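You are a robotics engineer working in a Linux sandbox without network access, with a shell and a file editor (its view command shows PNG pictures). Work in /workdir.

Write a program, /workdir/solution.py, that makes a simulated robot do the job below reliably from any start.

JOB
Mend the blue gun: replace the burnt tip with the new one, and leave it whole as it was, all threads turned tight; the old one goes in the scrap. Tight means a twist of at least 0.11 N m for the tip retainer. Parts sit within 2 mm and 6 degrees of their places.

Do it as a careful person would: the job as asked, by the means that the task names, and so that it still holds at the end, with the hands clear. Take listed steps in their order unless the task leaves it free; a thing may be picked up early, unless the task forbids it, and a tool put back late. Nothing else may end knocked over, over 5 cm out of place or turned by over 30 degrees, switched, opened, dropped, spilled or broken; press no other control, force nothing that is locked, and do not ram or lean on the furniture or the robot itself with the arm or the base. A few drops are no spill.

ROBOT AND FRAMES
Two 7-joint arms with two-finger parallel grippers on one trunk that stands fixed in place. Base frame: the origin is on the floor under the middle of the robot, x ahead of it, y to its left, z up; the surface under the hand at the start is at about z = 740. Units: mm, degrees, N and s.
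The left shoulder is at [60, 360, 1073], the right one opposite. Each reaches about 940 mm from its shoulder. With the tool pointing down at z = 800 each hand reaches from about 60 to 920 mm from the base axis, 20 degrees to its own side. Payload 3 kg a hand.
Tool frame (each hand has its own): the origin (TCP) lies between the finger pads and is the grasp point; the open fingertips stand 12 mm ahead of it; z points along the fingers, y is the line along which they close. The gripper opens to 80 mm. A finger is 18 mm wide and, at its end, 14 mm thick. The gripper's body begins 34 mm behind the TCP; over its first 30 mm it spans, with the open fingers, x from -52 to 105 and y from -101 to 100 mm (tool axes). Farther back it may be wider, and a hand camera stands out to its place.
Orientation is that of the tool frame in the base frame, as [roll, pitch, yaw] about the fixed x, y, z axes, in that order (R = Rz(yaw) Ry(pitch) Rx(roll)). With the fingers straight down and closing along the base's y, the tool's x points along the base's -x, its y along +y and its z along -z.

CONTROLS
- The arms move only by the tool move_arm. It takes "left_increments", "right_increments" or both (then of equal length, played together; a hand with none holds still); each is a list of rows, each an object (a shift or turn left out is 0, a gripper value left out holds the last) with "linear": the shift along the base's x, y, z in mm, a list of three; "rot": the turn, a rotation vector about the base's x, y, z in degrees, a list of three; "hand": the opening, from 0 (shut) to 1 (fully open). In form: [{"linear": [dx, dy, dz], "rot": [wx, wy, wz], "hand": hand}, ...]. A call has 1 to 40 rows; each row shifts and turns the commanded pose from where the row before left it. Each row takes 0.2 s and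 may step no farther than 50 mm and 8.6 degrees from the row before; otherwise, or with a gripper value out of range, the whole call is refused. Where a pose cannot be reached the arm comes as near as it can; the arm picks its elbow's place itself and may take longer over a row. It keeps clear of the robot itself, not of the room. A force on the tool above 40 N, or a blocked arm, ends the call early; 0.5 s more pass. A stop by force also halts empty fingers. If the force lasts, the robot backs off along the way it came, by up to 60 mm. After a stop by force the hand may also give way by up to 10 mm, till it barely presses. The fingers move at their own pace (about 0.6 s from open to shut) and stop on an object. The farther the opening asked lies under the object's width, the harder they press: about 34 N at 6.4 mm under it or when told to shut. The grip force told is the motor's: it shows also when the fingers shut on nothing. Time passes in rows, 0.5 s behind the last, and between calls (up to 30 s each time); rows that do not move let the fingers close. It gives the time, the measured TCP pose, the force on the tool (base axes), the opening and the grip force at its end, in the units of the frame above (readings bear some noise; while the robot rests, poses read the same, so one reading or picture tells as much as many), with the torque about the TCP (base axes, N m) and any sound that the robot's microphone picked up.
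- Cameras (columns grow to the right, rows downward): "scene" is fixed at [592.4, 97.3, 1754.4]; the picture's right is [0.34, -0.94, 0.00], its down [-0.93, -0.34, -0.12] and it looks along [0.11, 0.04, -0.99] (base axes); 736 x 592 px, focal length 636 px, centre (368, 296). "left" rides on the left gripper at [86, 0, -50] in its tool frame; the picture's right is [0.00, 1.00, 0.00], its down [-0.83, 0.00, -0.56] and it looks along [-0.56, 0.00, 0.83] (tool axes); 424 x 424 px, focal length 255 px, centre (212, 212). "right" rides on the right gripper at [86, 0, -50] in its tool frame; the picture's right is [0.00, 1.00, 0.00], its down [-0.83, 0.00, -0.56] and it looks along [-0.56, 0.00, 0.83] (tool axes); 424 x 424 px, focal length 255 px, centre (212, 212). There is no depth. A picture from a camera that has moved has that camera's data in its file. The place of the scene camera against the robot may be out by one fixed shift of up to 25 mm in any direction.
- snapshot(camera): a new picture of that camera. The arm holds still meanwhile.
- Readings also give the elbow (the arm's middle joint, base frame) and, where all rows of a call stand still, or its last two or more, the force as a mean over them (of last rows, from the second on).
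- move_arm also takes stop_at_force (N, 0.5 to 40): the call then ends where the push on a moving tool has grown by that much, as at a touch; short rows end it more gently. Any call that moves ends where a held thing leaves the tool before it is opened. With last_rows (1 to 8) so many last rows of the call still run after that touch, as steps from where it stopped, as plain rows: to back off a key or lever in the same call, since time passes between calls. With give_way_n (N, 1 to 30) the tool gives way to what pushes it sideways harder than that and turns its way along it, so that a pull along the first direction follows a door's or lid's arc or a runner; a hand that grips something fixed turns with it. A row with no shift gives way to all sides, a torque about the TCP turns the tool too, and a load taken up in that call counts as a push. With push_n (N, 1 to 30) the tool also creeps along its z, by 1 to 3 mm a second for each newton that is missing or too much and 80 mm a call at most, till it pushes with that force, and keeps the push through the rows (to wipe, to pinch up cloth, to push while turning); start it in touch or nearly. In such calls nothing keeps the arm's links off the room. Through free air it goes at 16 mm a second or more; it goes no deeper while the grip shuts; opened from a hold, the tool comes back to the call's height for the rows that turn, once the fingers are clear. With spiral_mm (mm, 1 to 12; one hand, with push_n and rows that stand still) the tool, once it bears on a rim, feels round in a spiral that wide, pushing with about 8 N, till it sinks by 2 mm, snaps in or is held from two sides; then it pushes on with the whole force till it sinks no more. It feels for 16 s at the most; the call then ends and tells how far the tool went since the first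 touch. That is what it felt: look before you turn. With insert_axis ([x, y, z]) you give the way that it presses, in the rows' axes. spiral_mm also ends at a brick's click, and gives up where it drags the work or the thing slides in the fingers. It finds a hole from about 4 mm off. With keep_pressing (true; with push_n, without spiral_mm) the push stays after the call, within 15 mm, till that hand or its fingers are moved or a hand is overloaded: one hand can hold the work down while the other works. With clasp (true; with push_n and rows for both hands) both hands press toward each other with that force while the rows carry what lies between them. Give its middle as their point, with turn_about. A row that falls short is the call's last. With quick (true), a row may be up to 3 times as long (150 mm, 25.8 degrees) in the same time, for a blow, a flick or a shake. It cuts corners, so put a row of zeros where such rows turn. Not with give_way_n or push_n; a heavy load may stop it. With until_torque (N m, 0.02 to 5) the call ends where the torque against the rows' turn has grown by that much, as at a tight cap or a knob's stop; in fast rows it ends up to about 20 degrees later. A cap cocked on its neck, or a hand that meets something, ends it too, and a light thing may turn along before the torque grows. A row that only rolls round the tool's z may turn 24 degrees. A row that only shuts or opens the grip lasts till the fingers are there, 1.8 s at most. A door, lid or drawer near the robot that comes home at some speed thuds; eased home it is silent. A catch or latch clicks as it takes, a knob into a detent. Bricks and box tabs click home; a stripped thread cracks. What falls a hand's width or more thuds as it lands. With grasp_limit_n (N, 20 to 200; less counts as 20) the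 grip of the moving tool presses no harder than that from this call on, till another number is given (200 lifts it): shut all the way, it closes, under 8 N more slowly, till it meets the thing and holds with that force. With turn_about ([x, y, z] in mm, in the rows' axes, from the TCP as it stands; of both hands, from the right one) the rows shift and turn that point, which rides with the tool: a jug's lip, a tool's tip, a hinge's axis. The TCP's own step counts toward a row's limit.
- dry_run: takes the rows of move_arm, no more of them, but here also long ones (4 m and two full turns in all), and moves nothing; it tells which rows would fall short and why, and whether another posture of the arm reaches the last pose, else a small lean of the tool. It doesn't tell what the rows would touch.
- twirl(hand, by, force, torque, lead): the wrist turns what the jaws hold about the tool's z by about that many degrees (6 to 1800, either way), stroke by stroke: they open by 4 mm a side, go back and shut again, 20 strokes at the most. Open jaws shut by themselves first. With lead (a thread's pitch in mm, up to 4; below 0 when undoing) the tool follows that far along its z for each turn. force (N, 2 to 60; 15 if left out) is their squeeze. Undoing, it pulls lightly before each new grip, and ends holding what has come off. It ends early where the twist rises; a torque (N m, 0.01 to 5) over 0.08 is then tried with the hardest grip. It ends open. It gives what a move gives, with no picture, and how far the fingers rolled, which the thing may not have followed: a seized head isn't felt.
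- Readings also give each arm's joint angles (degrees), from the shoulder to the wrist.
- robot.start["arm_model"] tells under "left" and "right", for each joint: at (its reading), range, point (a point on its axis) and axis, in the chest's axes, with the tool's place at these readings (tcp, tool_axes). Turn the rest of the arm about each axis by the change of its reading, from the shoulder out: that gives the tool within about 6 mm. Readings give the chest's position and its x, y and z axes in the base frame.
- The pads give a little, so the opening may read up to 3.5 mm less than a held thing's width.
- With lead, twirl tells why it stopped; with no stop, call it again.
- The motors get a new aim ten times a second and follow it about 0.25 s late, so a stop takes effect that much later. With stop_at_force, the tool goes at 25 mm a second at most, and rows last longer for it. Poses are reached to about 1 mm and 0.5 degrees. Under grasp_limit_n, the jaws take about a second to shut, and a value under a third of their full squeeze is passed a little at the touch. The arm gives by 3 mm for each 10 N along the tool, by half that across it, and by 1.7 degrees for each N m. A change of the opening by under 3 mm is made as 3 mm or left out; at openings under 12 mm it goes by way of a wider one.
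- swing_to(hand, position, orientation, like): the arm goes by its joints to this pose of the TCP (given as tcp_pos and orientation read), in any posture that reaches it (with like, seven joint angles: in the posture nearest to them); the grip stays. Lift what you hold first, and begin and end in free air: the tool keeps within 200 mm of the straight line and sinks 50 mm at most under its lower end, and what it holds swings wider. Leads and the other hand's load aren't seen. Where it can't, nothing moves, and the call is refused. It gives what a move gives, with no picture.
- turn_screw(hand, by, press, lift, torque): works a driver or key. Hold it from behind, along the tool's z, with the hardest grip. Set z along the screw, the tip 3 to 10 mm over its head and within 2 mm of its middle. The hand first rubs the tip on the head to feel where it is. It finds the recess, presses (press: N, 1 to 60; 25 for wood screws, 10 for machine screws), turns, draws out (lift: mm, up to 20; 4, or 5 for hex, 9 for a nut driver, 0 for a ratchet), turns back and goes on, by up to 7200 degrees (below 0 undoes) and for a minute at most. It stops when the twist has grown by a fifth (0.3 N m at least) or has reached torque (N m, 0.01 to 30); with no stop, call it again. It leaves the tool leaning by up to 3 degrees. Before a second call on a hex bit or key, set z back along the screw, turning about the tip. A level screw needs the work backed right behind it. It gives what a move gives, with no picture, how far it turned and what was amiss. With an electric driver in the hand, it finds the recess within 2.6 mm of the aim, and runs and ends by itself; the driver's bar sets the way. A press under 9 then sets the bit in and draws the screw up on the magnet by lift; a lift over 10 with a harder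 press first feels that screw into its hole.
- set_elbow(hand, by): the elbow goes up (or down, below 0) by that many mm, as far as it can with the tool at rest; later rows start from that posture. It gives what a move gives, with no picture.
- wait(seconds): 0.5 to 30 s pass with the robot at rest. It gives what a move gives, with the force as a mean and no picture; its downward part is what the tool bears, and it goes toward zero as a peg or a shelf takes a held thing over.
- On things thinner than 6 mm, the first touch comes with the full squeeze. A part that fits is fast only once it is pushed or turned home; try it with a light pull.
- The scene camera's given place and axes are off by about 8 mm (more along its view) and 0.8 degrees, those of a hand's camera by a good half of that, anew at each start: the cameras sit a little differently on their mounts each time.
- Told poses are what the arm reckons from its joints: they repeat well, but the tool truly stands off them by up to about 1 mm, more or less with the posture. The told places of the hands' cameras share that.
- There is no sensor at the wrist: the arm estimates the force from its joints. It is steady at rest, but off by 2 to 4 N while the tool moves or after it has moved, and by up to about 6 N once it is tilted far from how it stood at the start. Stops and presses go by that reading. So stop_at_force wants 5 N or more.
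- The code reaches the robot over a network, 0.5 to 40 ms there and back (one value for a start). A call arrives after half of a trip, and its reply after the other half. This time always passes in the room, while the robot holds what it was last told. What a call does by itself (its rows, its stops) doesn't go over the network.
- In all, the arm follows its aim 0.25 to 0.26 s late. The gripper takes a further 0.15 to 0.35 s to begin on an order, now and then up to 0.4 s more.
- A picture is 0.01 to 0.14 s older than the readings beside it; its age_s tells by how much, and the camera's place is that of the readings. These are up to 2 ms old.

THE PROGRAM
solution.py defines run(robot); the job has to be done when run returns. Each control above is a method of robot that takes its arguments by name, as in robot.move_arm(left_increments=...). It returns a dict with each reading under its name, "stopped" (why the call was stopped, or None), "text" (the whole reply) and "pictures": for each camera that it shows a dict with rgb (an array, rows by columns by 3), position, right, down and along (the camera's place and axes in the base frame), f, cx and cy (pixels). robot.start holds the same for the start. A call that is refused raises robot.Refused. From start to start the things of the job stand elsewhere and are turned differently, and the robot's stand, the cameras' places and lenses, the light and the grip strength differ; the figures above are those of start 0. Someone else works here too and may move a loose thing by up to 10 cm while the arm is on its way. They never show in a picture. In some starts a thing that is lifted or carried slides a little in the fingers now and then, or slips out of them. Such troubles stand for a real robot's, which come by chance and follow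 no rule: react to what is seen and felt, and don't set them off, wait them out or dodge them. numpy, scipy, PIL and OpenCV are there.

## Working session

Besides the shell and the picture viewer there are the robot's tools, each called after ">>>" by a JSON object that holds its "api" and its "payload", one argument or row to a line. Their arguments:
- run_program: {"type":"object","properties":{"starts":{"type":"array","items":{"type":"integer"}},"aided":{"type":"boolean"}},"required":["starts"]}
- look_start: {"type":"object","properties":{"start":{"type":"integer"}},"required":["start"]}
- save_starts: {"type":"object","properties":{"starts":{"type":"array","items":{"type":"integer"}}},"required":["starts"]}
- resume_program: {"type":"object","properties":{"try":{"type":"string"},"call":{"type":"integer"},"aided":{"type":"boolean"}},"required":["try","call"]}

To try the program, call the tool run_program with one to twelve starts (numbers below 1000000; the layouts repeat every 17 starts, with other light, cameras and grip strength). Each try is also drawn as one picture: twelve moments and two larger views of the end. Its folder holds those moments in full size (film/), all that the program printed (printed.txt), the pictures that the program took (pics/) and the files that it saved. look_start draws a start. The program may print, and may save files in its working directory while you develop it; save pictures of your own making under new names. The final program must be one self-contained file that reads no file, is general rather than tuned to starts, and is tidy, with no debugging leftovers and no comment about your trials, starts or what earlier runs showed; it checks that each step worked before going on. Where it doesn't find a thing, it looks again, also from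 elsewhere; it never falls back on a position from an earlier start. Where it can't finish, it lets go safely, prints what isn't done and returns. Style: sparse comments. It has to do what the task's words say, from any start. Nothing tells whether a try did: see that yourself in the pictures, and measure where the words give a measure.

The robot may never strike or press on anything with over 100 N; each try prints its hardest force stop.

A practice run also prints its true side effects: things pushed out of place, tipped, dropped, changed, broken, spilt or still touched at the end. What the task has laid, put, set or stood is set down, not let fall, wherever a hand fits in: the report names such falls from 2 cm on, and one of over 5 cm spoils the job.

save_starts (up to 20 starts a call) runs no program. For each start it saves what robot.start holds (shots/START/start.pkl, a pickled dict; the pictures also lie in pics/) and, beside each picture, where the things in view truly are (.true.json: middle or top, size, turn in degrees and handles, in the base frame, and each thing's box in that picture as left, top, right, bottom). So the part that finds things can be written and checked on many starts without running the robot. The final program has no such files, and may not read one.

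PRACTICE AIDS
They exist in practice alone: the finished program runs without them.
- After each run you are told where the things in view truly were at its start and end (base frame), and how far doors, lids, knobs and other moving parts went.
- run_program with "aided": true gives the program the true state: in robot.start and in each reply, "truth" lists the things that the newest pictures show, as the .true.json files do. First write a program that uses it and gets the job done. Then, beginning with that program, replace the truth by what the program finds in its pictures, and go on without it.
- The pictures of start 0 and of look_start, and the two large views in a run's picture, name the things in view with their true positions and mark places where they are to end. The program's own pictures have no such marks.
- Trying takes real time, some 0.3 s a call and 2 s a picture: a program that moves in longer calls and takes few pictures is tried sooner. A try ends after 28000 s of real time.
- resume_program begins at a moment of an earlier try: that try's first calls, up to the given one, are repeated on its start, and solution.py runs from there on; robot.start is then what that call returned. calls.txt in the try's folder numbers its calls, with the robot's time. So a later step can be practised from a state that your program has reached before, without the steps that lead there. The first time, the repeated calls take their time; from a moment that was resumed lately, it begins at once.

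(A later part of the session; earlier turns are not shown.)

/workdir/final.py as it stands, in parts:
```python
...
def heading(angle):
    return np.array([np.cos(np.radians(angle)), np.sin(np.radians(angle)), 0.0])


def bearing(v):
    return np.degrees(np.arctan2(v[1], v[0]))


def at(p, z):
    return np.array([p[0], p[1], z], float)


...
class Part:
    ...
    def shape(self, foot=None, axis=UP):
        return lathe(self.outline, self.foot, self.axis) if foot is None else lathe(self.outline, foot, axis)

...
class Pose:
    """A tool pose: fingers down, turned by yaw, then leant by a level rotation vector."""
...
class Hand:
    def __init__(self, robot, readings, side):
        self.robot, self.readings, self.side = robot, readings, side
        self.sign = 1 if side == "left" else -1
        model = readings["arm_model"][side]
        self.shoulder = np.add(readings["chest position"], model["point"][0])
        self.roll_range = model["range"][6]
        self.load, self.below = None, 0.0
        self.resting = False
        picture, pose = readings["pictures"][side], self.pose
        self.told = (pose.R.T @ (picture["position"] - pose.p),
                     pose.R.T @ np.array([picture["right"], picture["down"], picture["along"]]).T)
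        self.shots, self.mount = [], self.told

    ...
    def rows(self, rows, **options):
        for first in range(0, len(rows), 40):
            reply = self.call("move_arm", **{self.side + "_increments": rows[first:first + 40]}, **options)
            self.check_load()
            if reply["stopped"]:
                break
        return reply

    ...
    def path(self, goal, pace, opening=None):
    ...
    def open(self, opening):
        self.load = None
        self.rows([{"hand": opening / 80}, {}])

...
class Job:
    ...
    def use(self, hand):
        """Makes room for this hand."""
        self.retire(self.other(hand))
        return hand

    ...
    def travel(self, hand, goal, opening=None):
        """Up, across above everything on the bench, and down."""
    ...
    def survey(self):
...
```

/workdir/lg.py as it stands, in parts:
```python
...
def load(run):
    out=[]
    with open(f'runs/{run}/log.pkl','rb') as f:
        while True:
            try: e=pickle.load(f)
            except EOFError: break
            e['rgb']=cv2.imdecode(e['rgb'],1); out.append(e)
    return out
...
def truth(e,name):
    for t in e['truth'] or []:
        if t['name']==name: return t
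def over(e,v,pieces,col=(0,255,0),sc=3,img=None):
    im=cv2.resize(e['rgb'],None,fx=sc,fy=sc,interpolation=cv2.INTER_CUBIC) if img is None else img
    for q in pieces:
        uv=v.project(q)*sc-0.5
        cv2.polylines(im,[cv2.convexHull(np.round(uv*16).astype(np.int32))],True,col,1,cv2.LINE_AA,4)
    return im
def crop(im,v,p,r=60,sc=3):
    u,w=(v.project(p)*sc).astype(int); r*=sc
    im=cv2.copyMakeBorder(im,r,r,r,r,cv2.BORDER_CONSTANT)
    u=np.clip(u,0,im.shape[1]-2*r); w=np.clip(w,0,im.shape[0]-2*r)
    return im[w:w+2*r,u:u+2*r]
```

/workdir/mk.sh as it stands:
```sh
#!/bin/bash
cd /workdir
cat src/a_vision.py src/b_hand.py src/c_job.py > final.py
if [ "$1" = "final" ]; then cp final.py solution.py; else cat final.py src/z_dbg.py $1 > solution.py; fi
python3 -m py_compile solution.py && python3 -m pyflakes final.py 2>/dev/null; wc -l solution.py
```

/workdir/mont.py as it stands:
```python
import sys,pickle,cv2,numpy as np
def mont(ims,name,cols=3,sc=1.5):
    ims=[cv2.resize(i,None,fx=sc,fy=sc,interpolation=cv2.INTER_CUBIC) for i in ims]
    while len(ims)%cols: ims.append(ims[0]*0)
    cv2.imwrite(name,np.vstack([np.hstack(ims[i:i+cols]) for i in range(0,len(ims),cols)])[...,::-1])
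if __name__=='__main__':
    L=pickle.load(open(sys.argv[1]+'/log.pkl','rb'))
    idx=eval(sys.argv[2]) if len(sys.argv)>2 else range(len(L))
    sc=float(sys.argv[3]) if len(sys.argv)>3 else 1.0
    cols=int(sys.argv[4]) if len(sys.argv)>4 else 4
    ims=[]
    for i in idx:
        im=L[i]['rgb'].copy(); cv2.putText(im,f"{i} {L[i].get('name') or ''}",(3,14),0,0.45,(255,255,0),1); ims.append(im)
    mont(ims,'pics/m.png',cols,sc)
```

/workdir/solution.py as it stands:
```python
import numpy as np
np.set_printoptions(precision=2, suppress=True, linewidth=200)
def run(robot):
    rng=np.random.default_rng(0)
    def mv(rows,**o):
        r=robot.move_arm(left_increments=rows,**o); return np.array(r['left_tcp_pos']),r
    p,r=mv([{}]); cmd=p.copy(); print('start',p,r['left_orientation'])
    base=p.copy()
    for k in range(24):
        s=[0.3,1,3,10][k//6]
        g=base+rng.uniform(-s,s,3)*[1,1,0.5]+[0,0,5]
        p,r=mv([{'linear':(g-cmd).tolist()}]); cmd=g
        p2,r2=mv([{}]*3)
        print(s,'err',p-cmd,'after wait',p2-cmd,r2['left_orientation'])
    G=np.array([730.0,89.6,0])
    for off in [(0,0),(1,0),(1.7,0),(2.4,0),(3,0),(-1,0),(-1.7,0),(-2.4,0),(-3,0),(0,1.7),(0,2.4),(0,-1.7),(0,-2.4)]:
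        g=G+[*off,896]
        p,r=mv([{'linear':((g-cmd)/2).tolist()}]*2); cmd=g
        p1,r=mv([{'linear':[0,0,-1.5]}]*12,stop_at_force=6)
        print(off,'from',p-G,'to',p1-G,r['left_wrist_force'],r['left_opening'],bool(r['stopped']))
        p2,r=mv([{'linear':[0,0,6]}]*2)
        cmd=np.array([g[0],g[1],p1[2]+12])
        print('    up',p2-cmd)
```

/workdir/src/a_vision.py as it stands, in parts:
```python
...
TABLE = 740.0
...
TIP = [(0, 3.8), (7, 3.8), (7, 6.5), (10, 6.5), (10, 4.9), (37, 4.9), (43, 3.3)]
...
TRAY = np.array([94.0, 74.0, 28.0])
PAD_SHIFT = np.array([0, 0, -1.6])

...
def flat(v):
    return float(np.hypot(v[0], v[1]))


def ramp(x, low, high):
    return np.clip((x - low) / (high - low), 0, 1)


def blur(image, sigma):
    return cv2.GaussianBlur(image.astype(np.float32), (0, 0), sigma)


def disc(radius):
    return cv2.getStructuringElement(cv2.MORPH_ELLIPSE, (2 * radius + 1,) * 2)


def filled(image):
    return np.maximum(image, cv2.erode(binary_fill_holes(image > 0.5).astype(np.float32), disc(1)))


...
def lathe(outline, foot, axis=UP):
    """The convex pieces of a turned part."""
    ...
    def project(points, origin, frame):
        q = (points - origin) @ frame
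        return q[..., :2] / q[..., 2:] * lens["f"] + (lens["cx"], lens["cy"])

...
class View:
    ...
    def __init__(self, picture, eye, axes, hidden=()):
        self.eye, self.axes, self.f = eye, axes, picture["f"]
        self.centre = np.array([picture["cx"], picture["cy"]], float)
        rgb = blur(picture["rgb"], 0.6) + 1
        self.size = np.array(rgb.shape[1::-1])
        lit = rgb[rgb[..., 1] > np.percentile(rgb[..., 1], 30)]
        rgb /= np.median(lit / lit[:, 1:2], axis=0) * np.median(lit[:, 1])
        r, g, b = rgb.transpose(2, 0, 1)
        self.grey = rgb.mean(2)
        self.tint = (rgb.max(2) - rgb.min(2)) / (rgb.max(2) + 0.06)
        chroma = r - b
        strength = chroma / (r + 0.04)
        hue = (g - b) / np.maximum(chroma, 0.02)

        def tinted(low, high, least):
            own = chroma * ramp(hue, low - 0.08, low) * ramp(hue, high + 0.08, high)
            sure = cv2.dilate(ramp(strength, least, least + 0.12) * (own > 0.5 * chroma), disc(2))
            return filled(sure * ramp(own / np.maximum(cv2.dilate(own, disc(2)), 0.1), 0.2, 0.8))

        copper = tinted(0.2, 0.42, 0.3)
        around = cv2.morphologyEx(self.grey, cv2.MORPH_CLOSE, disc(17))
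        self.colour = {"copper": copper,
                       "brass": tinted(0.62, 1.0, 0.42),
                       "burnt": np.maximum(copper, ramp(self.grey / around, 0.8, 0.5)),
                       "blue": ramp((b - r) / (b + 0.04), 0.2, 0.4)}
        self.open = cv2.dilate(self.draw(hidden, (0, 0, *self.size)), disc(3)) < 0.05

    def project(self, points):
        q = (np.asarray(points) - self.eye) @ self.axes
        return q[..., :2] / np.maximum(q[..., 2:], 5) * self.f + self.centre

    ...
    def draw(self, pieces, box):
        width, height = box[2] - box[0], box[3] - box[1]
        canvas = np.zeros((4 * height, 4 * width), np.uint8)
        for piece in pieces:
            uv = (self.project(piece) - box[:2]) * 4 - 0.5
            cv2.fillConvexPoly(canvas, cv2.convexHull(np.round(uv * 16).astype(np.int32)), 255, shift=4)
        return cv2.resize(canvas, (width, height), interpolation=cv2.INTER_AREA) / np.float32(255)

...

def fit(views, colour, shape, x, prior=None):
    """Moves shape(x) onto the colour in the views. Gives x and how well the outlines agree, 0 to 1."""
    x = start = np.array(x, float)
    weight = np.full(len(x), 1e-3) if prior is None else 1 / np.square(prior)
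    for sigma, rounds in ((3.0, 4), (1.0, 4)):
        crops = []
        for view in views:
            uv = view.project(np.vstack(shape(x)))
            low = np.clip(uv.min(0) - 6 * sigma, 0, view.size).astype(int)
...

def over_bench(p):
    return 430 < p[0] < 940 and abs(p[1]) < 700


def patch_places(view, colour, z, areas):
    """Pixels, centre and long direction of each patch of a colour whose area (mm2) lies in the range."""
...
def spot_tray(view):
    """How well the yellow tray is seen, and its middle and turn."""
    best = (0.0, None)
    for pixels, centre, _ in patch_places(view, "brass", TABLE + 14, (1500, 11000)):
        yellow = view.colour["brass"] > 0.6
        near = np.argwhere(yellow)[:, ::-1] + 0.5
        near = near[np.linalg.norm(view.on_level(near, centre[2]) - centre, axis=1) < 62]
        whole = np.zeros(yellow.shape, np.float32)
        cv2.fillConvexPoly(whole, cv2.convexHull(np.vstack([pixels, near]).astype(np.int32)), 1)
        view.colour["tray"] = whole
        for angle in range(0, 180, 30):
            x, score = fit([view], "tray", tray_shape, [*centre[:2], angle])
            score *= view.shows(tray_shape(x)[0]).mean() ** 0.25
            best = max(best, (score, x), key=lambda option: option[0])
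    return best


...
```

>>> {"api": "resume_program", "payload": {
  "try": "012_start0",
  "call": 100,
  "aided": true
}}

```text
start 0: the program ran to its end; ended at 314 s after 88 calls; force stops 0; side effects: wg tip is still touched; picture: runs/013_start0/film.png
truly, at the start (base frame, mm): new tip middle [644.0, 131.0, 761.0], turned -109.0 degrees; tip retainer middle [730.0, 90.0, 856.0], turned -90.0 degrees; gas nozzle middle [730.0, 90.0, 856.0], turned -90.0 degrees; burnt tip middle [730.0, 90.0, 869.0], turned -90.0 degrees; scrap top [871.0, -23.0, 744.0], turned -80.0 degrees; turned boss middle [680.0, -200.0, 751.0], turned -90.0 degrees; copper clamp pad middle [680.0, -280.0, 745.0], turned -90.0 degrees; red star knob middle [670.0, -370.0, 753.0], turned -90.0 degrees; tip holder middle [710.0, -26.0, 747.0], turned -79.0 degrees; foot plate middle [777.0, -255.0, 763.0], turned -90.0 degrees; bronze impeller middle [700.0, 570.0, 749.0], turned -90.0 degrees; plate rest middle [825.0, -255.0, 750.0], turned -90.0 degrees
truly, at the end (base frame, mm): new tip middle [730.0, 87.0, 890.0], turned -108.0 degrees; tip retainer middle [603.0, 198.0, 749.0], turned -90.0 degrees; gas nozzle middle [602.0, -14.0, 778.0], turned -90.0 degrees; burnt tip middle [852.0, -2.0, 750.0], turned 64.0 degrees; scrap top [871.0, -23.0, 744.0], turned -80.0 degrees; tip holder middle [710.0, -26.0, 747.0], turned -79.0 degrees; scrap tray middle [871.0, -23.0, 754.0], turned -80.0 degrees; turned boss middle [680.0, -200.0, 751.0], turned -90.0 degrees; welding gun leaflet middle [1090.0, 74.0, 873.0], turned -92.0 degrees; foot plate middle [777.0, -255.0, 763.0], turned -90.0 degrees; plate rest middle [825.0, -255.0, 750.0],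 turned -90.0 degrees; top plate middle [873.0, -255.0, 763.0], turned -90.0 degrees; copper clamp pad middle [680.0, -280.0, 745.0], turned -90.0 degrees; red star knob middle [670.0, -370.0, 753.0], turned -90.0 degrees
.15] after wait [-0.16  0.03  0.45] [-179.9, 0.0, 179.9]
1 err [ 0.52  0.72 -0.24] after wait [ 0.62  0.72 -0.04] [-179.9, 0.0, 179.9]
1 err [ 0.56  0.45 -0.31] after wait [ 0.56  0.45 -0.21] [-179.9, 0.0, 179.9]
3 err [ 0.18 -0.04 -0.  ] after wait [ 0.18 -0.24 -0.1 ] [-179.9, 0.0, 179.9]
3 err [0.75 0.07 0.53] after wait [0.75 0.17 0.53] [-179.9, 0.0, 179.9]
3 err [0.03 0.27 0.33] after wait [0.13 0.27 0.43] [-179.9, 0.0, 179.9]
3 err [ 0.66  0.04 -0.07] after wait [ 0.36  0.14 -0.17] [-179.9, 0.0, 179.9]
3 err [ 0.7   0.4  -0.36] after wait [ 0.8   0.3  -0.16] [-179.9, 0.0, 179.9]
3 err [ 0.56  0.14 -0.08] after wait [ 0.26 -0.26  0.32] [-179.9, 0.0, 179.9]
10 err [ 0.48  0.09 -0.5 ] after wait [ 0.18 -0.01  0.4 ] [-179.9, 0.0, 179.9]
10 err [ 0.57 -0.31  0.18] after wait [ 0.27 -0.31 -0.02] [-179.9, 0.0, 179.9]
10 err [0.31 0.43 0.09] after wait [ 0.11  0.23 -0.11] [-179.9, 0.0, 179.9]
10 err [0.19 0.63 0.38] after wait [-0.01  0.43 -0.02] [-179.9, 0.0, 179.9]
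10 err [ 0.11 -0.04  0.35] after wait [0.31 0.16 0.05] [-179.9, 0.0, 179.9]
10 err [0.59 0.02 0.03] after wait [0.59 0.12 0.03] [-179.9, 0.0, 179.9]
(0, 0) from [  0.    0.2 896.1] to [  0.6   0.1 883.6] [-0.5, 0.9, 2.9] 9.0 True
    up [0.8 0.  0.5]
(1, 0) from [  0.8   0.  895.9] to [  0.9   0.  883.9] [-0.9, -0.3, 2.6] 9.0 True
    up [ 0.2  0.3 -0.1]
(1.7, 0) from [  2.1   0.5 895.7] to [  1.2  -0.1 884. ] [-1.3, -0.5, 1.6] 9.0 True
    up [0.2 0.2 0.1]
(2.4, 0) from [  2.8   0.5 895.8] to [  1.8  -0.2 884.3] [-0.4, -0.4, 1.6] 8.8 True
    up [ 0.2  0.3 -0.6]
(3, 0) from [  2.5   0.3 896.2] to [  2.7   0.3 886. ] [-1.6, -0.2, 0.8] 8.8 True
    up [0.5 0.1 0.6]
(-1, 0) from [ -0.7  -0.4 896.2] to [ -0.1  -0.2 892.2] [-1.2, 0.3, 2.6] 8.8 True
    up [ 1.  -0.3 -0.3]
(-1.7, 0) from [ -1.4   0.3 896.1] to [ -0.8  -0.1 892.4] [-1.0, 1.7, 1.2] 8.8 True
    up [ 0.2 -0.1 -0.2]
(-2.4, 0) from [ -1.8  -0.2 895.6] to [ -1.8  -0.4 892.5] [-0.9, 0.4, 2.1] 8.8 True
    up [ 0.6 -0.1  0.1]
(-3, 0) from [ -3.    0.1 895.6] to [ -2.2  -0.3 892.2] [0.3, 0.7, 2.4] 8.8 True
    up [0.4 0.  0. ]
(0, 1.7) from [  0.2   2.2 895.8] to [  0.9   1.3 892.1] [0.4, 0.0, 2.1] 8.8 True
    up [0.6 0.6 0. ]
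(0, 2.4) from [  0.1   2.5 895.8] to [  0.7   2.2 892.2] [-0.5, -0.1, 2.5] 8.8 True
    up [0.4 0.5 0.2]
(0, -1.7) from [  0.3  -1.9 896.5] to [  0.7  -1.8 892.1] [-1.0, 1.5, 2.9] 8.8 True
    up [ 0.6 -0.1  0.4]
(0, -2.4) from [  0.2  -1.6 896.1] to [  0.7  -1.8 892.2] [-0.4, 0.4, 2.1] 8.8 True
    up [ 0.  -0.1 -0.4]
```

```bash
cd /workdir && head -14 runs/013_start0/printed.txt; python3 - <<'EOF'
import numpy as np
np.set_printoptions(precision=2, suppress=True)
rng=np.random.default_rng(0)
for k in range(12):
    s=[0.3,1,3,10][k//6]; print(rng.uniform(-s,s,3)*[1,1,0.5])
EOF
grep -n "stopped in row" runs/012_start0/printed.txt | head -2 | cut -c1-400; cat runs/012_start0/calls.txt | head -3; ls runs/012_start0 runs/012_start0/pics | head -20
```

```text
start [730.   89.4 902.6] [-179.9, 0.0, 179.9]
0.3 err [-0.28  0.54 -0.16] after wait [-0.18  0.44 -0.06] [-179.9, 0.0, 179.9]
0.3 err [ 0.19  0.11 -0.32] after wait [ 0.19  0.11 -0.32] [-179.9, 0.0, 179.9]
0.3 err [-0.16  0.16 -0.21] after wait [-0.16  0.16 -0.21] [-179.9, 0.0, 179.9]
0.3 err [ 0.54  0.31 -0.15] after wait [0.54 0.21 0.15] [-179.9, 0.0, 179.9]
0.3 err [ 0.59  0.68 -0.17] after wait [ 0.59  0.68 -0.17] [-179.9, 0.0, 179.9]
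0.3 err [ 0.09 -0.32 -0.21] after wait [-0.01 -0.22 -0.31] [-179.9, 0.0, 179.9]
1 err [0.3  0.15 0.17] after wait [0.2  0.15 0.17] [-179.9, 0.0, 179.9]
1 err [ 0.65 -0.34 -0.45] after wait [ 0.65 -0.34 -0.45] [-179.9, 0.0, 179.9]
1 err [-0.53  0.13  0.3 ] after wait [-0.63  0.13  0.2 ] [-179.9, 0.0, 179.9]
1 err [-0.16  0.13  0.15] after wait [-0.16  0.03  0.45] [-179.9, 0.0, 179.9]
1 err [ 0.52  0.72 -0.24] after wait [ 0.62  0.72 -0.04] [-179.9, 0.0, 179.9]
1 err [ 0.56  0.45 -0.31] after wait [ 0.56  0.45 -0.21] [-179.9, 0.0, 179.9]
3 err [ 0.18 -0.04 -0.  ] after wait [ 0.18 -0.24 -0.1 ] [-179.9, 0.0, 179.9]
[ 0.08 -0.14 -0.14]
[-0.29  0.19  0.12]
[0.06 0.14 0.01]
[ 0.26  0.19 -0.15]
[ 0.21 -0.28  0.07]
[-0.19  0.22  0.01]
[-0.4  -0.15 -0.47]
[-0.75  0.34  0.15]
[ 0.23 -0.23  0.5 ]
[0.96 0.37 0.15]
[ 0.38 -0.22 -0.36]
[ 0.44  0.05 -0.19]
38:#31   41.8 L park                         move_ n13 {'stop_at_force': 6} p[602.  -14.7 788. ] yaw0.0 lean[ 0.1 -0.1] f[-1.1 -0.5  1.7] w31.9 J7 38 stopped in row 13 (left hand): the force on the tool changed by as much as was asked; the commanded pose now lies on the row's line, as far along as t
62:#53  158.7 L park                         move_ n13 {'stop_at_force': 6} p[602.5 197.5 756.3] yaw-0.0 lean[-0.1  0. ] f[-0.3 -0.3  2. ] w20.9 J7 15 stopped in row 11 (left hand): the force on the tool changed by as much as was asked; the commanded pose now lies on the row's line, as far along as t
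1 1.9 s move_arm
2 2.7 s move_arm
3 2.7 s snapshot
runs/012_start0:
calls.txt
film
film.png
log.pkl
pics
printed.txt
solution.py

runs/012_start0/pics:
000_left.json
000_left.png
000_right.json
000_right.png
000_scene.json
000_scene.png
003_left.json
003_left.png
007_right.json
007_right.png
```

```bash
cd /workdir && cat > x1.py <<'EOF'

def run(robot):
    j=Job(robot); j.survey(); hand=j.use(j.worker)
    print({k:v for k,v in robot.start['arm_model'][hand.side].items() if k in('range','at')})
    j.travel(hand,Pose(at(j.gun,1000),0))
    out=bearing(j.gun-hand.shoulder); first=True
    for swing in (-90,-60,-30,0,30,60,90):
      for roll in (0,-180):
        az=out+hand.sign*swing
        goal=Pose(at(j.gun,1000),az+hand.sign*roll,-90*heading(az+90))
        rows=hand.path(goal,40)[:37]+[{'linear':[0,0,-45.]}]*3
        r=robot.dry_run(**{hand.side+'_increments':rows})
        if first: print(r); first=False
        print(swing,roll,'z',goal.R[:,2],'x',goal.R[:,0],len(rows),r['text'][:260].replace('\n',' | '))
EOF
./mk.sh x1.py
```

```text
1110 solution.py
```

>>> {"api": "run_program", "payload": {
  "starts": [0],
  "aided": true
}}

```text
start 0: the program ran to its end; ended at 13 s after 22 calls; force stops 0; side effects: none; picture: runs/014_start0/film.png
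truly, at the start (base frame, mm): new tip middle [644.0, 131.0, 761.0], turned -109.0 degrees; tip retainer middle [730.0, 90.0, 856.0], turned -90.0 degrees; gas nozzle middle [730.0, 90.0, 856.0], turned -90.0 degrees; burnt tip middle [730.0, 90.0, 869.0], turned -90.0 degrees; scrap top [871.0, -23.0, 744.0], turned -80.0 degrees; turned boss middle [680.0, -200.0, 751.0], turned -90.0 degrees; copper clamp pad middle [680.0, -280.0, 745.0], turned -90.0 degrees; red star knob middle [670.0, -370.0, 753.0], turned -90.0 degrees; tip holder middle [710.0, -26.0, 747.0], turned -79.0 degrees; foot plate middle [777.0, -255.0, 763.0], turned -90.0 degrees; bronze impeller middle [700.0, 570.0, 749.0], turned -90.0 degrees; plate rest middle [825.0, -255.0, 750.0], turned -90.0 degrees
truly, at the end (base frame, mm): new tip middle [644.0, 131.0, 761.0], turned -109.0 degrees; gas nozzle middle [730.0, 90.0, 856.0], turned -90.0 degrees; scrap top [871.0, -23.0, 744.0], turned -80.0 degrees; tip holder middle [710.0, -26.0, 747.0], turned -79.0 degrees; scrap tray middle [871.0, -23.0, 754.0], turned -80.0 degrees; turned boss middle [680.0, -200.0, 751.0], turned -90.0 degrees; welding gun leaflet middle [1090.0, 74.0, 873.0], turned -92.0 degrees; red star knob middle [670.0, -370.0, 753.0], turned -90.0 degrees; foot plate middle [777.0, -255.0, 763.0], turned -90.0 degrees; plate rest middle [825.0, -255.0, 750.0], turned -90.0 degrees; top plate middle [873.0, -255.0, 763.0], turned -90.0 degrees
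 {'name': 'turned boss', 'centre': [680.0, -200.0, 751.0], 'size': [34.0, 34.0, 22.0], 'yaw': -90.0, 'tilt': 0, 'foot_top_z': [740.0, 761.0]}, {'name': 'welding gun leaflet', 'centre': [1090.0, 74.0, 873.0], 'size': [420.0, 193.0, 265.0], 'yaw': -92.0, 'tilt': 0, 'foot_top_z': [740.0, 1005.0]}, {'name': 'red star knob', 'centre': [670.0, -370.0, 753.0], 'size': [46.0, 41.0, 26.0], 'yaw': -90.0, 'tilt': 0, 'foot_top_z': [740.0, 766.0]}, {'name': 'foot plate', 'centre': [777.0, -255.0, 763.0], 'size': [128.0, 58.0, 6.0], 'yaw': -90.0, 'tilt': 0, 'foot_top_z': [760.0, 766.0]}, {'name': 'plate rest', 'centre': [825.0, -255.0, 750.0], 'size': [100.0, 170.0, 20.0], 'yaw': -90.0, 'tilt': 0, 'foot_top_z': [740.0, 760.0]}, {'name': 'top plate', 'centre': [873.0, -255.0, 763.0], 'size': [80.0, 58.0, 6.0], 'yaw': -90.0, 'tilt': 0, 'foot_top_z': [760.0, 766.0]}], 'pictures': {}}
-90 0 z [-0.4 -0.9 -0. ] x [-0.  0. -1.] 23 every row is in reach
-90 -180 z [-0.4 -0.9 -0. ] x [ 0. -0.  1.] 40 left hand would fall short: row 34, 35, 36, 37, 38, 39, 40 (row 34: joint 2, 7 at its end (1 is at the shoulder); short by 1.0 mm and 4.0 degrees; another posture of the arm reaches the last pose)
-60 0 z [ 0.1 -1.  -0. ] x [-0.  0. -1.] 20 every row is in reach
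-60 -180 z [ 0.1 -1.  -0. ] x [-0. -0.  1.] 40 left hand would fall short: row 33, 34, 35, 36, 37, 38, 39, 40 (row 33: joint 2, 7 at its end (1 is at the shoulder); short by 1.0 mm and 7.0 degrees; another posture of the arm reaches the last pose)
-30 0 z [ 0.6 -0.8 -0. ] x [-0.  0. -1.] 17 every row is in reach
-30 -180 z [ 0.6 -0.8 -0. ] x [ 0. -0.  1.] 37 every row is in reach
0 0 z [ 0.9 -0.4 -0. ] x [-0.  0. -1.] 16 left hand would fall short: row 12, 13, 14, 15, 16 (row 12: joint 5 at its end (1 is at the shoulder); short by 0.0 mm and 7.0 degrees; another posture of the arm reaches the last pose)
0 -180 z [ 0.9 -0.4 -0. ] x [ 0. -0.  1.] 33 left hand would fall short: row 26, 27, 28, 29, 30, 31, 32, 33 (row 26: joint 5 at its end (1 is at the shoulder); short by 0.0 mm and 7.0 degrees; another posture of the arm reaches the last pose)
30 0 z [ 1.   0.1 -0. ] x [-0.  0. -1.] 16 every row is in reach
30 -180 z [ 1.   0.1 -0. ] x [0. 0. 1.] 29 every row is in reach
60 0 z [ 0.8  0.6 -0. ] x [-0. -0. -1.] 17 every row is in reach
60 -180 z [ 0.8  0.6 -0. ] x [0. 0. 1.] 26 every row is in reach
90 0 z [ 0.4  0.9 -0. ] x [-0. -0. -1.] 19 every row is in reach
90 -180 z [ 0.4  0.9 -0. ] x [0. 0. 1.] 23 every row is in reach
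```

```bash
cd /workdir && cp -r src src_v1 && python3 - <<'EOF'
s=open('src/a_vision.py').read()
old=s[s.index('        def tinted(low, high, least):'):s.index('        self.open = cv2.dilate(self.draw(hidden')]
new='''        def tinted(low, high, least):
            own = chroma * ramp(hue, low - 0.08, low) * ramp(hue, high + 0.08, high)
            sure = cv2.dilate(ramp(strength, least, least + 0.12) * (own > 0.5 * chroma), disc(2))
            image = sure * ramp(own / np.maximum(cv2.dilate(own, disc(2)), 0.1), 0.2, 0.8)
            shining = np.isin(glares, glares[cv2.dilate(image, disc(2)) > 0.7]) & small_glare
            return filled(cv2.morphologyEx(np.maximum(image, shining), cv2.MORPH_CLOSE, disc(2)))

        _, glares, stats, _ = cv2.connectedComponentsWithStats((picture["rgb"][..., 0] > 240).astype(np.uint8))
        small_glare = (stats[:, 4] < 3000)[glares]
        copper = tinted(0.2, 0.42, 0.3)
        around = cv2.morphologyEx(self.grey, cv2.MORPH_CLOSE, disc(17))
        self.colour = {"copper": copper,
                       "brass": tinted(0.62, 1.0, 0.42),
                       "burnt": np.maximum(copper, ramp(self.grey / around, 0.8, 0.4) * ramp(chroma, 0.3, 0.2)),
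                       "blue": ramp((b - r) / (b + 0.04), 0.2, 0.4)}
'''
s=s.replace(old,new)
old=s[s.index('def fit(views'):s.index('def over_bench')]
new='''def fit(views, colour, shape, x, spread=99):
    """Moves shape(x) onto the colour in the views. Gives x and how well the outlines agree, 0 to 1."""
    x = start = np.array(x, float)
    prior = np.ones(len(x)) / np.square(spread)
    for sigma in (3.0, 1.0):
        crops, weights = [], []
        for view in views:
            uv = view.project(np.vstack(shape(x)))
            low = np.clip(uv.min(0) - 6 * sigma, 0, view.size).astype(int)
            high = np.clip(uv.max(0) + 6 * sigma, 0, view.size).astype(int)
            if (high - low).min() > 4:
                part, box = np.s_[low[1]:high[1], low[0]:high[0]], (*low, *high)
                crops.append((view, box, blur(view.colour[colour][part], sigma), view.open[part]))
                edges = np.square(np.gradient(blur(view.draw(shape(x), box), sigma))).sum()
                weights.append(np.full(view.open[part].sum(), 2 / (edges + 1) / PIXEL_ERROR ** 2))
        if not crops:
            return x, 0.0

        def drawn(x):
            pieces = shape(x)
            return np.concatenate([blur(view.draw(pieces, box), sigma)[keep] for view, box, _, keep in crops])

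        seen = np.concatenate([image[keep] for _, _, image, keep in crops])
        for _ in range(4):
            slope = np.array([drawn(x + d / 2) - drawn(x - d / 2) for d in np.eye(len(x))])
            pull = slope * np.concatenate(weights)
            step = np.linalg.solve(pull @ slope.T + np.diag(prior), pull @ (seen - drawn(x)) + prior * (start - x))
            x = x + np.clip(step, -8, 8)
            if abs(step).max() < 0.05:
                break
    model = drawn(x)
    return x, float(np.minimum(model, seen).sum() / (np.maximum(model, seen).sum() + 1e-6))


'''
s=s.replace(old,new).replace('PAD_SHIFT = np','PIXEL_ERROR = 0.4\nPAD_SHIFT = np')
open('src/a_vision.py','w').write(s)
EOF
./mk.sh; cat > t3.py <<'EOF'
from lg import *
# fit the retainer's size
for run in ('012_start0','012_start2','012_start3'):
    L=load(run)
    idx=[i for i,e in enumerate(L) if e['name'] in('pick_up/locate','take/pick_up') and truth(e,'tip retainer') and truth(e,'tip retainer')['centre'][2]<760 and F.flat(e['p']-truth(e,'tip retainer')['centre'])<8][:5]
    vs=[view(L[i]) for i in idx]; c=np.array(truth(L[idx[0]],'tip retainer')['centre']); print(run,idx,c,truth(L[idx[0]],'tip retainer'))
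    x,s=F.fit(vs,'brass',lambda x:F.lathe([(0,x[3]),(x[4],x[3])],x[:3]),[c[0],c[1],740,10.6,18]); print('  all',x,s)
    for i,v in zip(idx,vs):
        x,s=F.fit([v],'brass',lambda x:F.lathe([(0,x[2]),(x[3],x[2])],F.at(x,740)),[c[0],c[1],10.6,18]); print('  ',i,x,round(s,2))
    for i,e in enumerate(L):
        if e['load']=='retainer':
            v=view(e); v.open[:]=True; c=np.array(truth(e,'tip retainer')['centre'])
            x,s=F.fit([v],'brass',lambda x:F.lathe([(0,x[0]),(x[1],x[0])],c-[0,0,x[2]]),[10.6,18,9]); print('  hand',i,x,round(s,2),(c-e['p'])@e['R'])
EOF
python3 t3.py
```

```text
1103 solution.py
012_start0 [15, 16, 17, 18, 19] [603. 198. 749.] {'name': 'tip retainer', 'centre': [603.0, 198.0, 749.0], 'size': [22.0, 22.0, 19.0], 'yaw': -90.0, 'tilt': 0, 'foot_top_z': [740.0, 759.0]}
  all [602.71 197.36 740.58   9.86  18.42] 0.9217895865440369
   15 [603.15 196.89   9.69  19.8 ] 0.92
   16 [605.81 197.54  10.34  11.64] 0.96
   17 [602.83 198.06   9.72  19.53] 0.91
   18 [601.25 195.62  10.27  12.75] 0.96
   19 [602.75 197.35  10.12  18.43] 0.99
  hand 7 [ 9.91 18.52 10.39] 0.95 [-0.69  0.11  6.  ]
  hand 26 [10.24 18.54  9.97] 0.96 [0.99 0.01 6.1 ]
012_start2 [15, 16, 17, 18, 19] [ 704. -251.  749.] {'name': 'tip retainer', 'centre': [704.0, -251.0, 749.0], 'size': [22.0, 22.0, 19.0], 'yaw': 82.0, 'tilt': 0, 'foot_top_z': [740.0, 759.0]}
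  all [ 704.64 -251.43  740.89    9.8    18.73] 0.876133918762207
   15 [ 705.31 -249.73    9.91   18.36] 0.93
   16 [ 708.93 -251.48   10.31   11.36] 0.96
   17 [ 705.4  -253.12    9.93   19.36] 0.95
   18 [ 702.83 -248.85   10.09   14.23] 0.96
   19 [ 704.26 -251.61   10.01   18.98] 0.98
  hand 7 [ 9.99 19.24 10.12] 0.89 [0.31 0.58 7.1 ]
  hand 20 [ 9.91 19.15  9.67] 0.92 [1.9  0.51 5.9 ]
  hand 21 [ 9.6  24.87 18.57] 0.69 [1.8  0.26 6.2 ]
012_start3 [15, 16, 17, 18] [599. -10. 749.] {'name': 'tip retainer', 'centre': [599.0, -10.0, 749.0], 'size': [22.0, 22.0, 19.0], 'yaw': 83.0, 'tilt': 0, 'foot_top_z': [740.0, 759.0]}
  all [599.43  -9.73 740.13   9.76  19.  ] 0.9238919615745544
   15 [599.56  -8.97   9.42  20.75] 0.93
   16 [601.65  -9.6   10.17  13.14] 0.96
   17 [600.19 -11.29   9.81  15.04] 0.94
   18 [599.28  -9.81  10.08  18.69] 0.98
  hand 7 [ 9.77 19.24  9.72] 0.94 [0.41 0.39 6.  ]
  hand 19 [10.03 18.59  9.45] 0.95 [3.88 0.39 6.31]
```

```bash
cd /workdir && cat > t4.py <<'EOF'
from lg import *
ims=[]
for run,idx in (('012_start0',[15,16,18]),('012_start2',[15,16,18]),('012_start3',[15,16,17])):
    L=load(run)
    for i in idx:
        e=L[i]; v=view(e); c=np.array(truth(e,'tip retainer')['centre'],float)
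        ims.append(crop(cv2.resize(e['rgb'],None,fx=5,fy=5,interpolation=0),v,c,22,5))
        ims.append(crop(cv2.resize(np.repeat((v.colour['brass']*255).astype(np.uint8)[...,None],3,2),None,fx=5,fy=5,interpolation=0),v,c,22,5))
        if i==16:
            u,w=v.project(c).astype(int); print(e['rgb'][w-19:w-2:2,u].tolist())
mont(ims,'m.png',6,1)
EOF
python3 t4.py
```

```text
[[152, 143, 130], [148, 138, 126], [150, 139, 125], [85, 69, 43], [98, 78, 45], [101, 77, 42], [139, 105, 48], [153, 113, 41], [143, 110, 52]]
[[135, 134, 137], [134, 134, 136], [125, 125, 128], [125, 123, 122], [74, 64, 48], [88, 74, 49], [88, 73, 44], [122, 99, 50], [136, 107, 45]]
[[103, 100, 99], [98, 97, 95], [91, 91, 88], [84, 79, 72], [60, 51, 32], [62, 49, 28], [86, 67, 29], [122, 95, 40], [117, 93, 40]]
```

View /workdir/m.png

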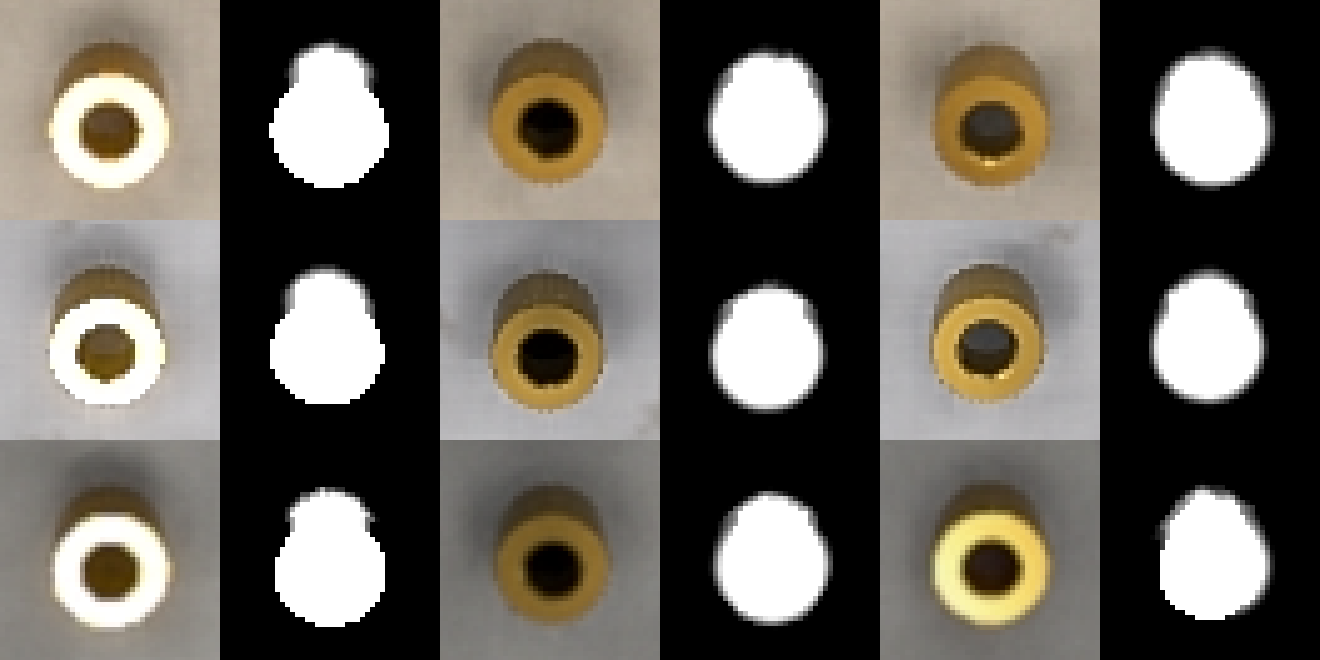

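```bash
cd /workdir && python3 - <<'EOF'
s=open('src/a_vision.py').read()
s=s.replace('''"brass": tinted(0.62, 1.0, 0.42),''','''"brass": tinted(0.52, 1.0, 0.26),
                       "yellow": tinted(0.62, 1.0, 0.42),''')
s=s.replace('''patch_places(view, "brass", TABLE + 14''','''patch_places(view, "yellow", TABLE + 14''').replace('view.colour["brass"] > 0.6','view.colour["yellow"] > 0.6')
open('src/a_vision.py','w').write(s)
EOF
./mk.sh; python3 t3.py | grep -v foot_top; cat > t5.py <<'EOF'
from lg import *
OUT={'nozzle':(F.NOZZLE,'copper','gas nozzle'),'retainer':([(0,10.2),(18.5,10.2)],'brass','tip retainer'),'new tip':(F.TIP,'copper','new tip'),'burnt tip':(F.TIP[:4],'copper','burnt tip')}
for run in sys.argv[1:]:
    for i,e in enumerate(load(run)):
        if e['load']:
            out,col,nm=OUT[e['load']]; t=truth(e,nm)
            if not t: continue
            Ln={'nozzle':76,'retainer':18.5}.get(e['load'],43)
            c=(np.array(t['centre'])-e['p'])@e['R']; v=view(e); v.open[:]=True; ax=-e['R'][:,2]
            if e['load']=='nozzle': v.open&=v.draw(F.lathe([(66,17),(90,17)],e['p']-ax*e['below'],ax),(0,0,424,424))<0.1
            b0={'nozzle':48,'retainer':16}.get(e['load'],35)
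            x,s=max((F.fit([v],col,lambda x:F.lathe(out,e['p']+e['R']@[x[0],0,x[1]],ax),[0,b0+d],(1.5,8)) for d in (0,8)),key=lambda o:o[1])
            print(run,i,f"{e['load']:10s}",'true dx %.1f b %.1f tilt %s'%(c[0],c[2]+Ln/2,t['tilt']),'fit',x,'err',x-[c[0],c[2]+Ln/2],round(s,2))
EOF
python3 t5.py 012_start0 012_start2 012_start3 012_start8
```

```text
1104 solution.py
  all [602.78 197.41 740.25  10.23  18.22] 0.9618399143218994
   15 [602.86 197.82  10.03  21.01] 0.96
   16 [603.08 197.67   9.88  19.24] 0.96
   17 [602.53 197.64  10.37  18.89] 0.97
   18 [602.72 197.25   9.93  18.78] 0.96
   19 [602.94 197.33  10.33  18.1 ] 0.99
  hand 7 [10.53 18.    9.99] 0.97 [-0.69  0.11  6.  ]
  hand 26 [10.47 18.37  9.72] 0.96 [0.99 0.01 6.1 ]
  all [ 704.64 -251.5   740.58   10.14   18.68] 0.9151971340179443
   15 [ 705.21 -250.29   10.41   18.22] 0.97
   16 [ 705.58 -251.61    9.72   20.45] 0.95
   17 [ 705.28 -253.15   10.45   18.04] 0.97
   18 [ 704.33 -250.62    9.75   20.23] 0.95
   19 [ 704.48 -251.55   10.24   18.64] 0.98
  hand 7 [10.23 19.03  9.92] 0.89 [0.31 0.58 7.1 ]
  hand 20 [10.19 18.81  9.41] 0.93 [1.9  0.51 5.9 ]
  hand 21 [ 9.98 25.22 18.01] 0.73 [1.8  0.26 6.2 ]
  all [599.26  -9.81 740.36  10.12  18.61] 0.9554002285003662
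   15 [599.33  -9.51   9.93  20.53] 0.96
   16 [599.59  -9.66   9.8   19.43] 0.95
   17 [599.2  -10.     9.76  20.93] 0.94
   18 [599.52  -9.83  10.3   18.34] 0.98
  hand 7 [10.18 18.7   9.29] 0.94 [0.41 0.39 6.  ]
  hand 19 [10.25 18.43  9.28] 0.94 [3.88 0.39 6.31]
012_start0 6 nozzle     true dx -0.1 b 48.0 tilt 0 fit [-1.   48.91] err [-0.85  0.91] 0.97
012_start0 7 retainer   true dx -0.7 b 15.3 tilt 1 fit [ 0.17 15.81] err [0.86 0.55] 0.96
012_start0 8 burnt tip  true dx 0.1 b 36.2 tilt 36 fit [-4.88 42.93] err [-4.94  6.72] 0.47
012_start0 13 new tip    true dx 0.3 b 34.9 tilt 0 fit [-2.23 37.83] err [-2.53  2.93] 0.91
012_start0 26 retainer   true dx 1.0 b 15.4 tilt 0 fit [ 1.86 15.36] err [0.87 0.01] 0.95
012_start0 31 nozzle     true dx 0.3 b 47.9 tilt 1 fit [ 1.66 45.79] err [ 1.38 -2.11] 0.94
012_start2 6 nozzle     true dx 0.3 b 48.1 tilt 0 fit [-1.  49.6] err [-1.35  1.5 ] 0.98
012_start2 7 retainer   true dx 0.3 b 16.4 tilt 0 fit [ 1.13 16.1 ] err [ 0.82 -0.25] 0.9
012_start2 8 burnt tip  true dx 0.6 b 35.7 tilt 19 fit [-0.64 41.92] err [-1.25  6.25] 0.46
012_start2 13 new tip    true dx 1.5 b 35.6 tilt 0 fit [ 0.02 34.87] err [-1.48 -0.73] 0.86
012_start2 20 retainer   true dx 1.9 b 15.1 tilt 0 fit [ 1.96 15.07] err [ 0.06 -0.08] 0.93
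012_start2 21 retainer   true dx 1.8 b 15.5 tilt 0 fit [ 1.81 23.54] err [0.01 8.08] 0.75
012_start3 6 nozzle     true dx 0.2 b 48.3 tilt 0 fit [-0.64 48.91] err [-0.88  0.61] 0.98
012_start3 7 retainer   true dx 0.4 b 15.2 tilt 0 fit [ 0.6  15.01] err [ 0.19 -0.24] 0.95
012_start3 8 burnt tip  true dx 0.0 b 35.0 tilt 5 fit [-4.27 39.97] err [-4.3   5.02] 0.49
012_start3 13 new tip    true dx 2.1 b 35.0 tilt 1 fit [-1.65 36.98] err [-3.76  2.  ] 0.9
012_start3 19 retainer   true dx 3.9 b 15.6 tilt 0 fit [ 3.43 15.91] err [-0.44  0.35] 0.95
012_start8 6 nozzle     true dx 0.3 b 47.7 tilt 0 fit [-0.81 49.13] err [-1.09  1.43] 0.98
012_start8 7 retainer   true dx 0.7 b 16.9 tilt 0 fit [ 0.33 16.69] err [-0.36 -0.16] 0.97
012_start8 8 burnt tip  true dx 0.6 b 33.9 tilt 20 fit [-5.   40.62] err [-5.56  6.71] 0.53
012_start8 13 new tip    true dx 1.1 b 35.0 tilt 0 fit [-3.24 38.18] err [-4.39  3.19] 0.85
012_start8 17 new tip    true dx 1.8 b 43.7 tilt 2 fit [-2.2  46.81] err [-4.04  3.11] 0.89
012_start8 18 new tip    true dx 2.3 b 44.3 tilt 3 fit [-0.77 45.95] err [-3.03  1.65] 0.88
012_start8 19 new tip    true dx 2.7 b 42.4 tilt 8 fit [ 0.86 44.17] err [-1.84  1.78] 0.83
012_start8 20 new tip    true dx 4.2 b 42.2 tilt 14 fit [ 1.93 44.25] err [-2.3   2.05] 0.81
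```

```bash
cd /workdir && cat > t6.py <<'EOF'
from lg import *
ims=[]
for run,i in (('012_start0',13),('012_start2',13),('012_start3',13),('012_start8',13),('012_start8',17),('012_start0',8),('012_start0',12),('012_start3',12)):
    e=load(run)[i]; v=view(e); t=truth(e,e['load'] or 'new tip'); c=np.array(t['centre'],float); ax=-e['R'][:,2]
    ims.append(crop(over(e,v,F.lathe(F.TIP,c-ax*21.5,ax),sc=4),v,c,55,4)[:,100:340])
    ims.append(crop(cv2.resize(np.repeat((v.colour['copper']*255).astype(np.uint8)[...,None],3,2),None,fx=4,fy=4,interpolation=0),v,c,55,4)[:,100:340])
mont(ims,'m.png',8,1)
EOF
python3 t6.py
```

```text
(no output)
```

View /workdir/m.png

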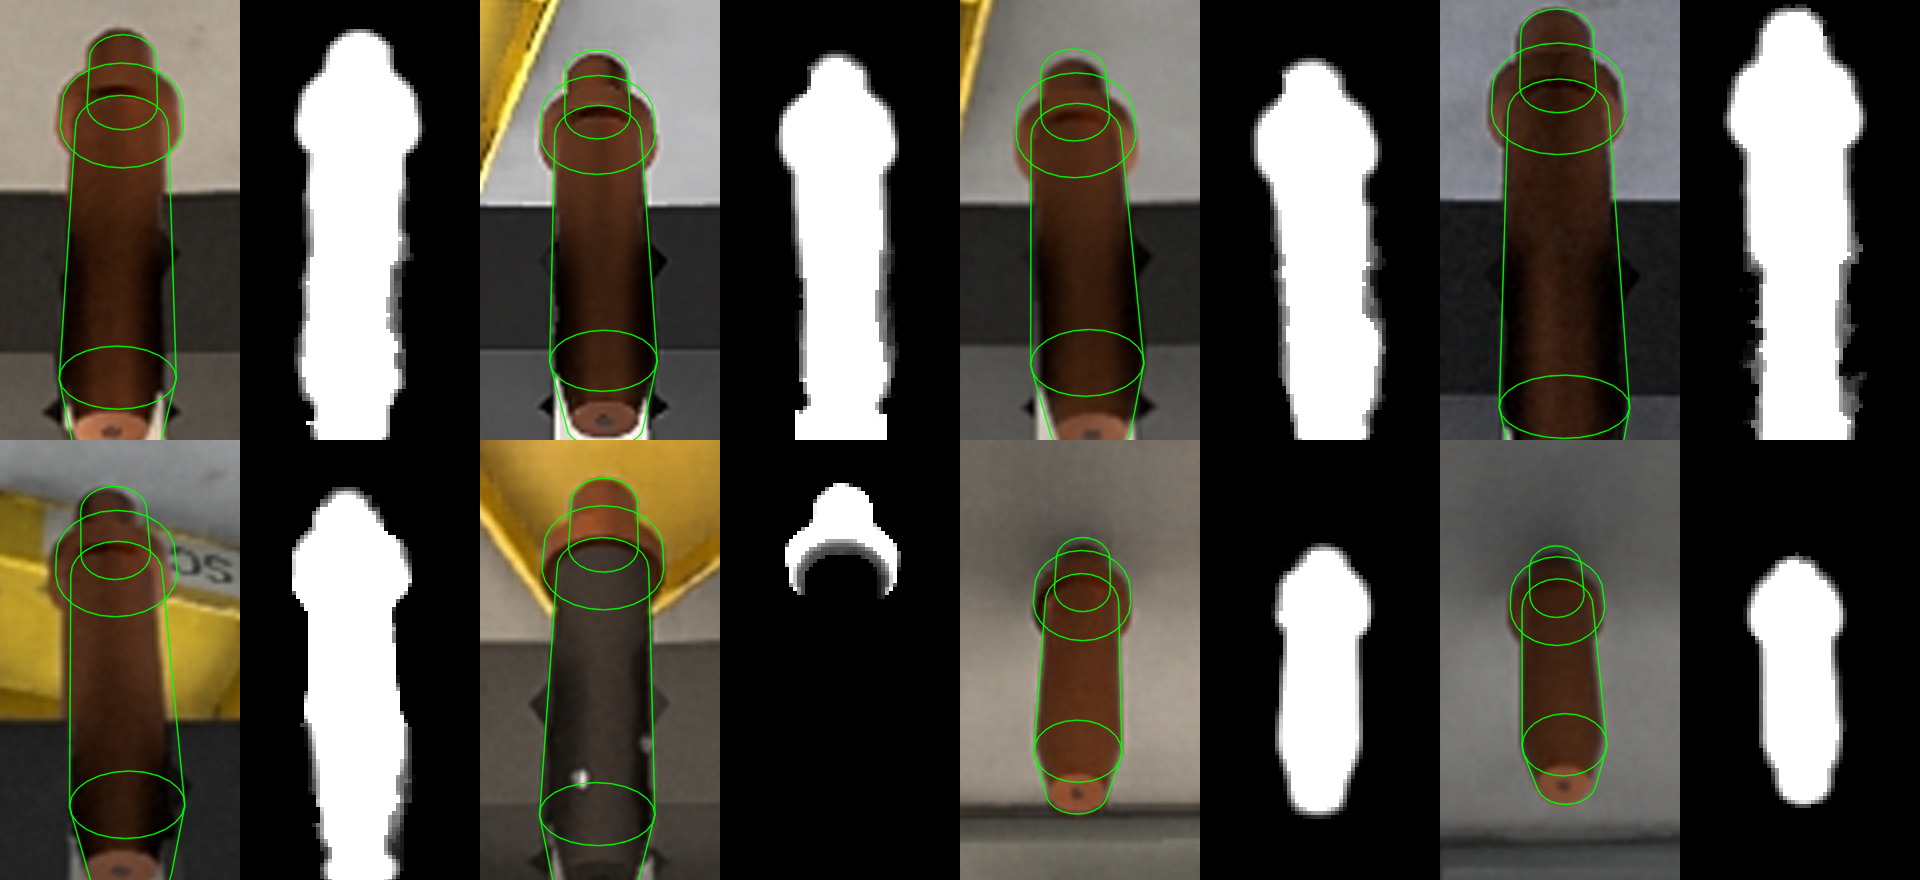

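```bash
cd /workdir && grep -h -o "stopped: .*" runs/0{0[3-9],10,12}*/printed.txt | grep -v "force on the tool changed" | cut -c1-260 | sort | uniq -c | sort -rn | head; grep -h -o "'stopped': .[^']*'" runs/0{0[3-9],10}*/printed.txt | sort | uniq -c | cut -c1-260 | head; grep -h -o ".\{0,40\}too hard.\{0,200\}" runs/*/printed.txt | head -3
```

```text
     12 stopped: the twist at the wrist rose to the torque asked for']
      6 stopped: the twist at the wrist rose to the torque asked for
      4 stopped: it has come off its thread and is still held
      2 stopped: it has come off its thread and is still held']
      1 stopped: it turns too hard, or the strokes slip, at about 0.58 N m']
      1 'stopped': 'it has come off its thread and is still held'
     22 'stopped': None, '
90.0', 'strokes: 4', 'stopped: it turns too hard, or the strokes slip, at about 0.58 N m']
```

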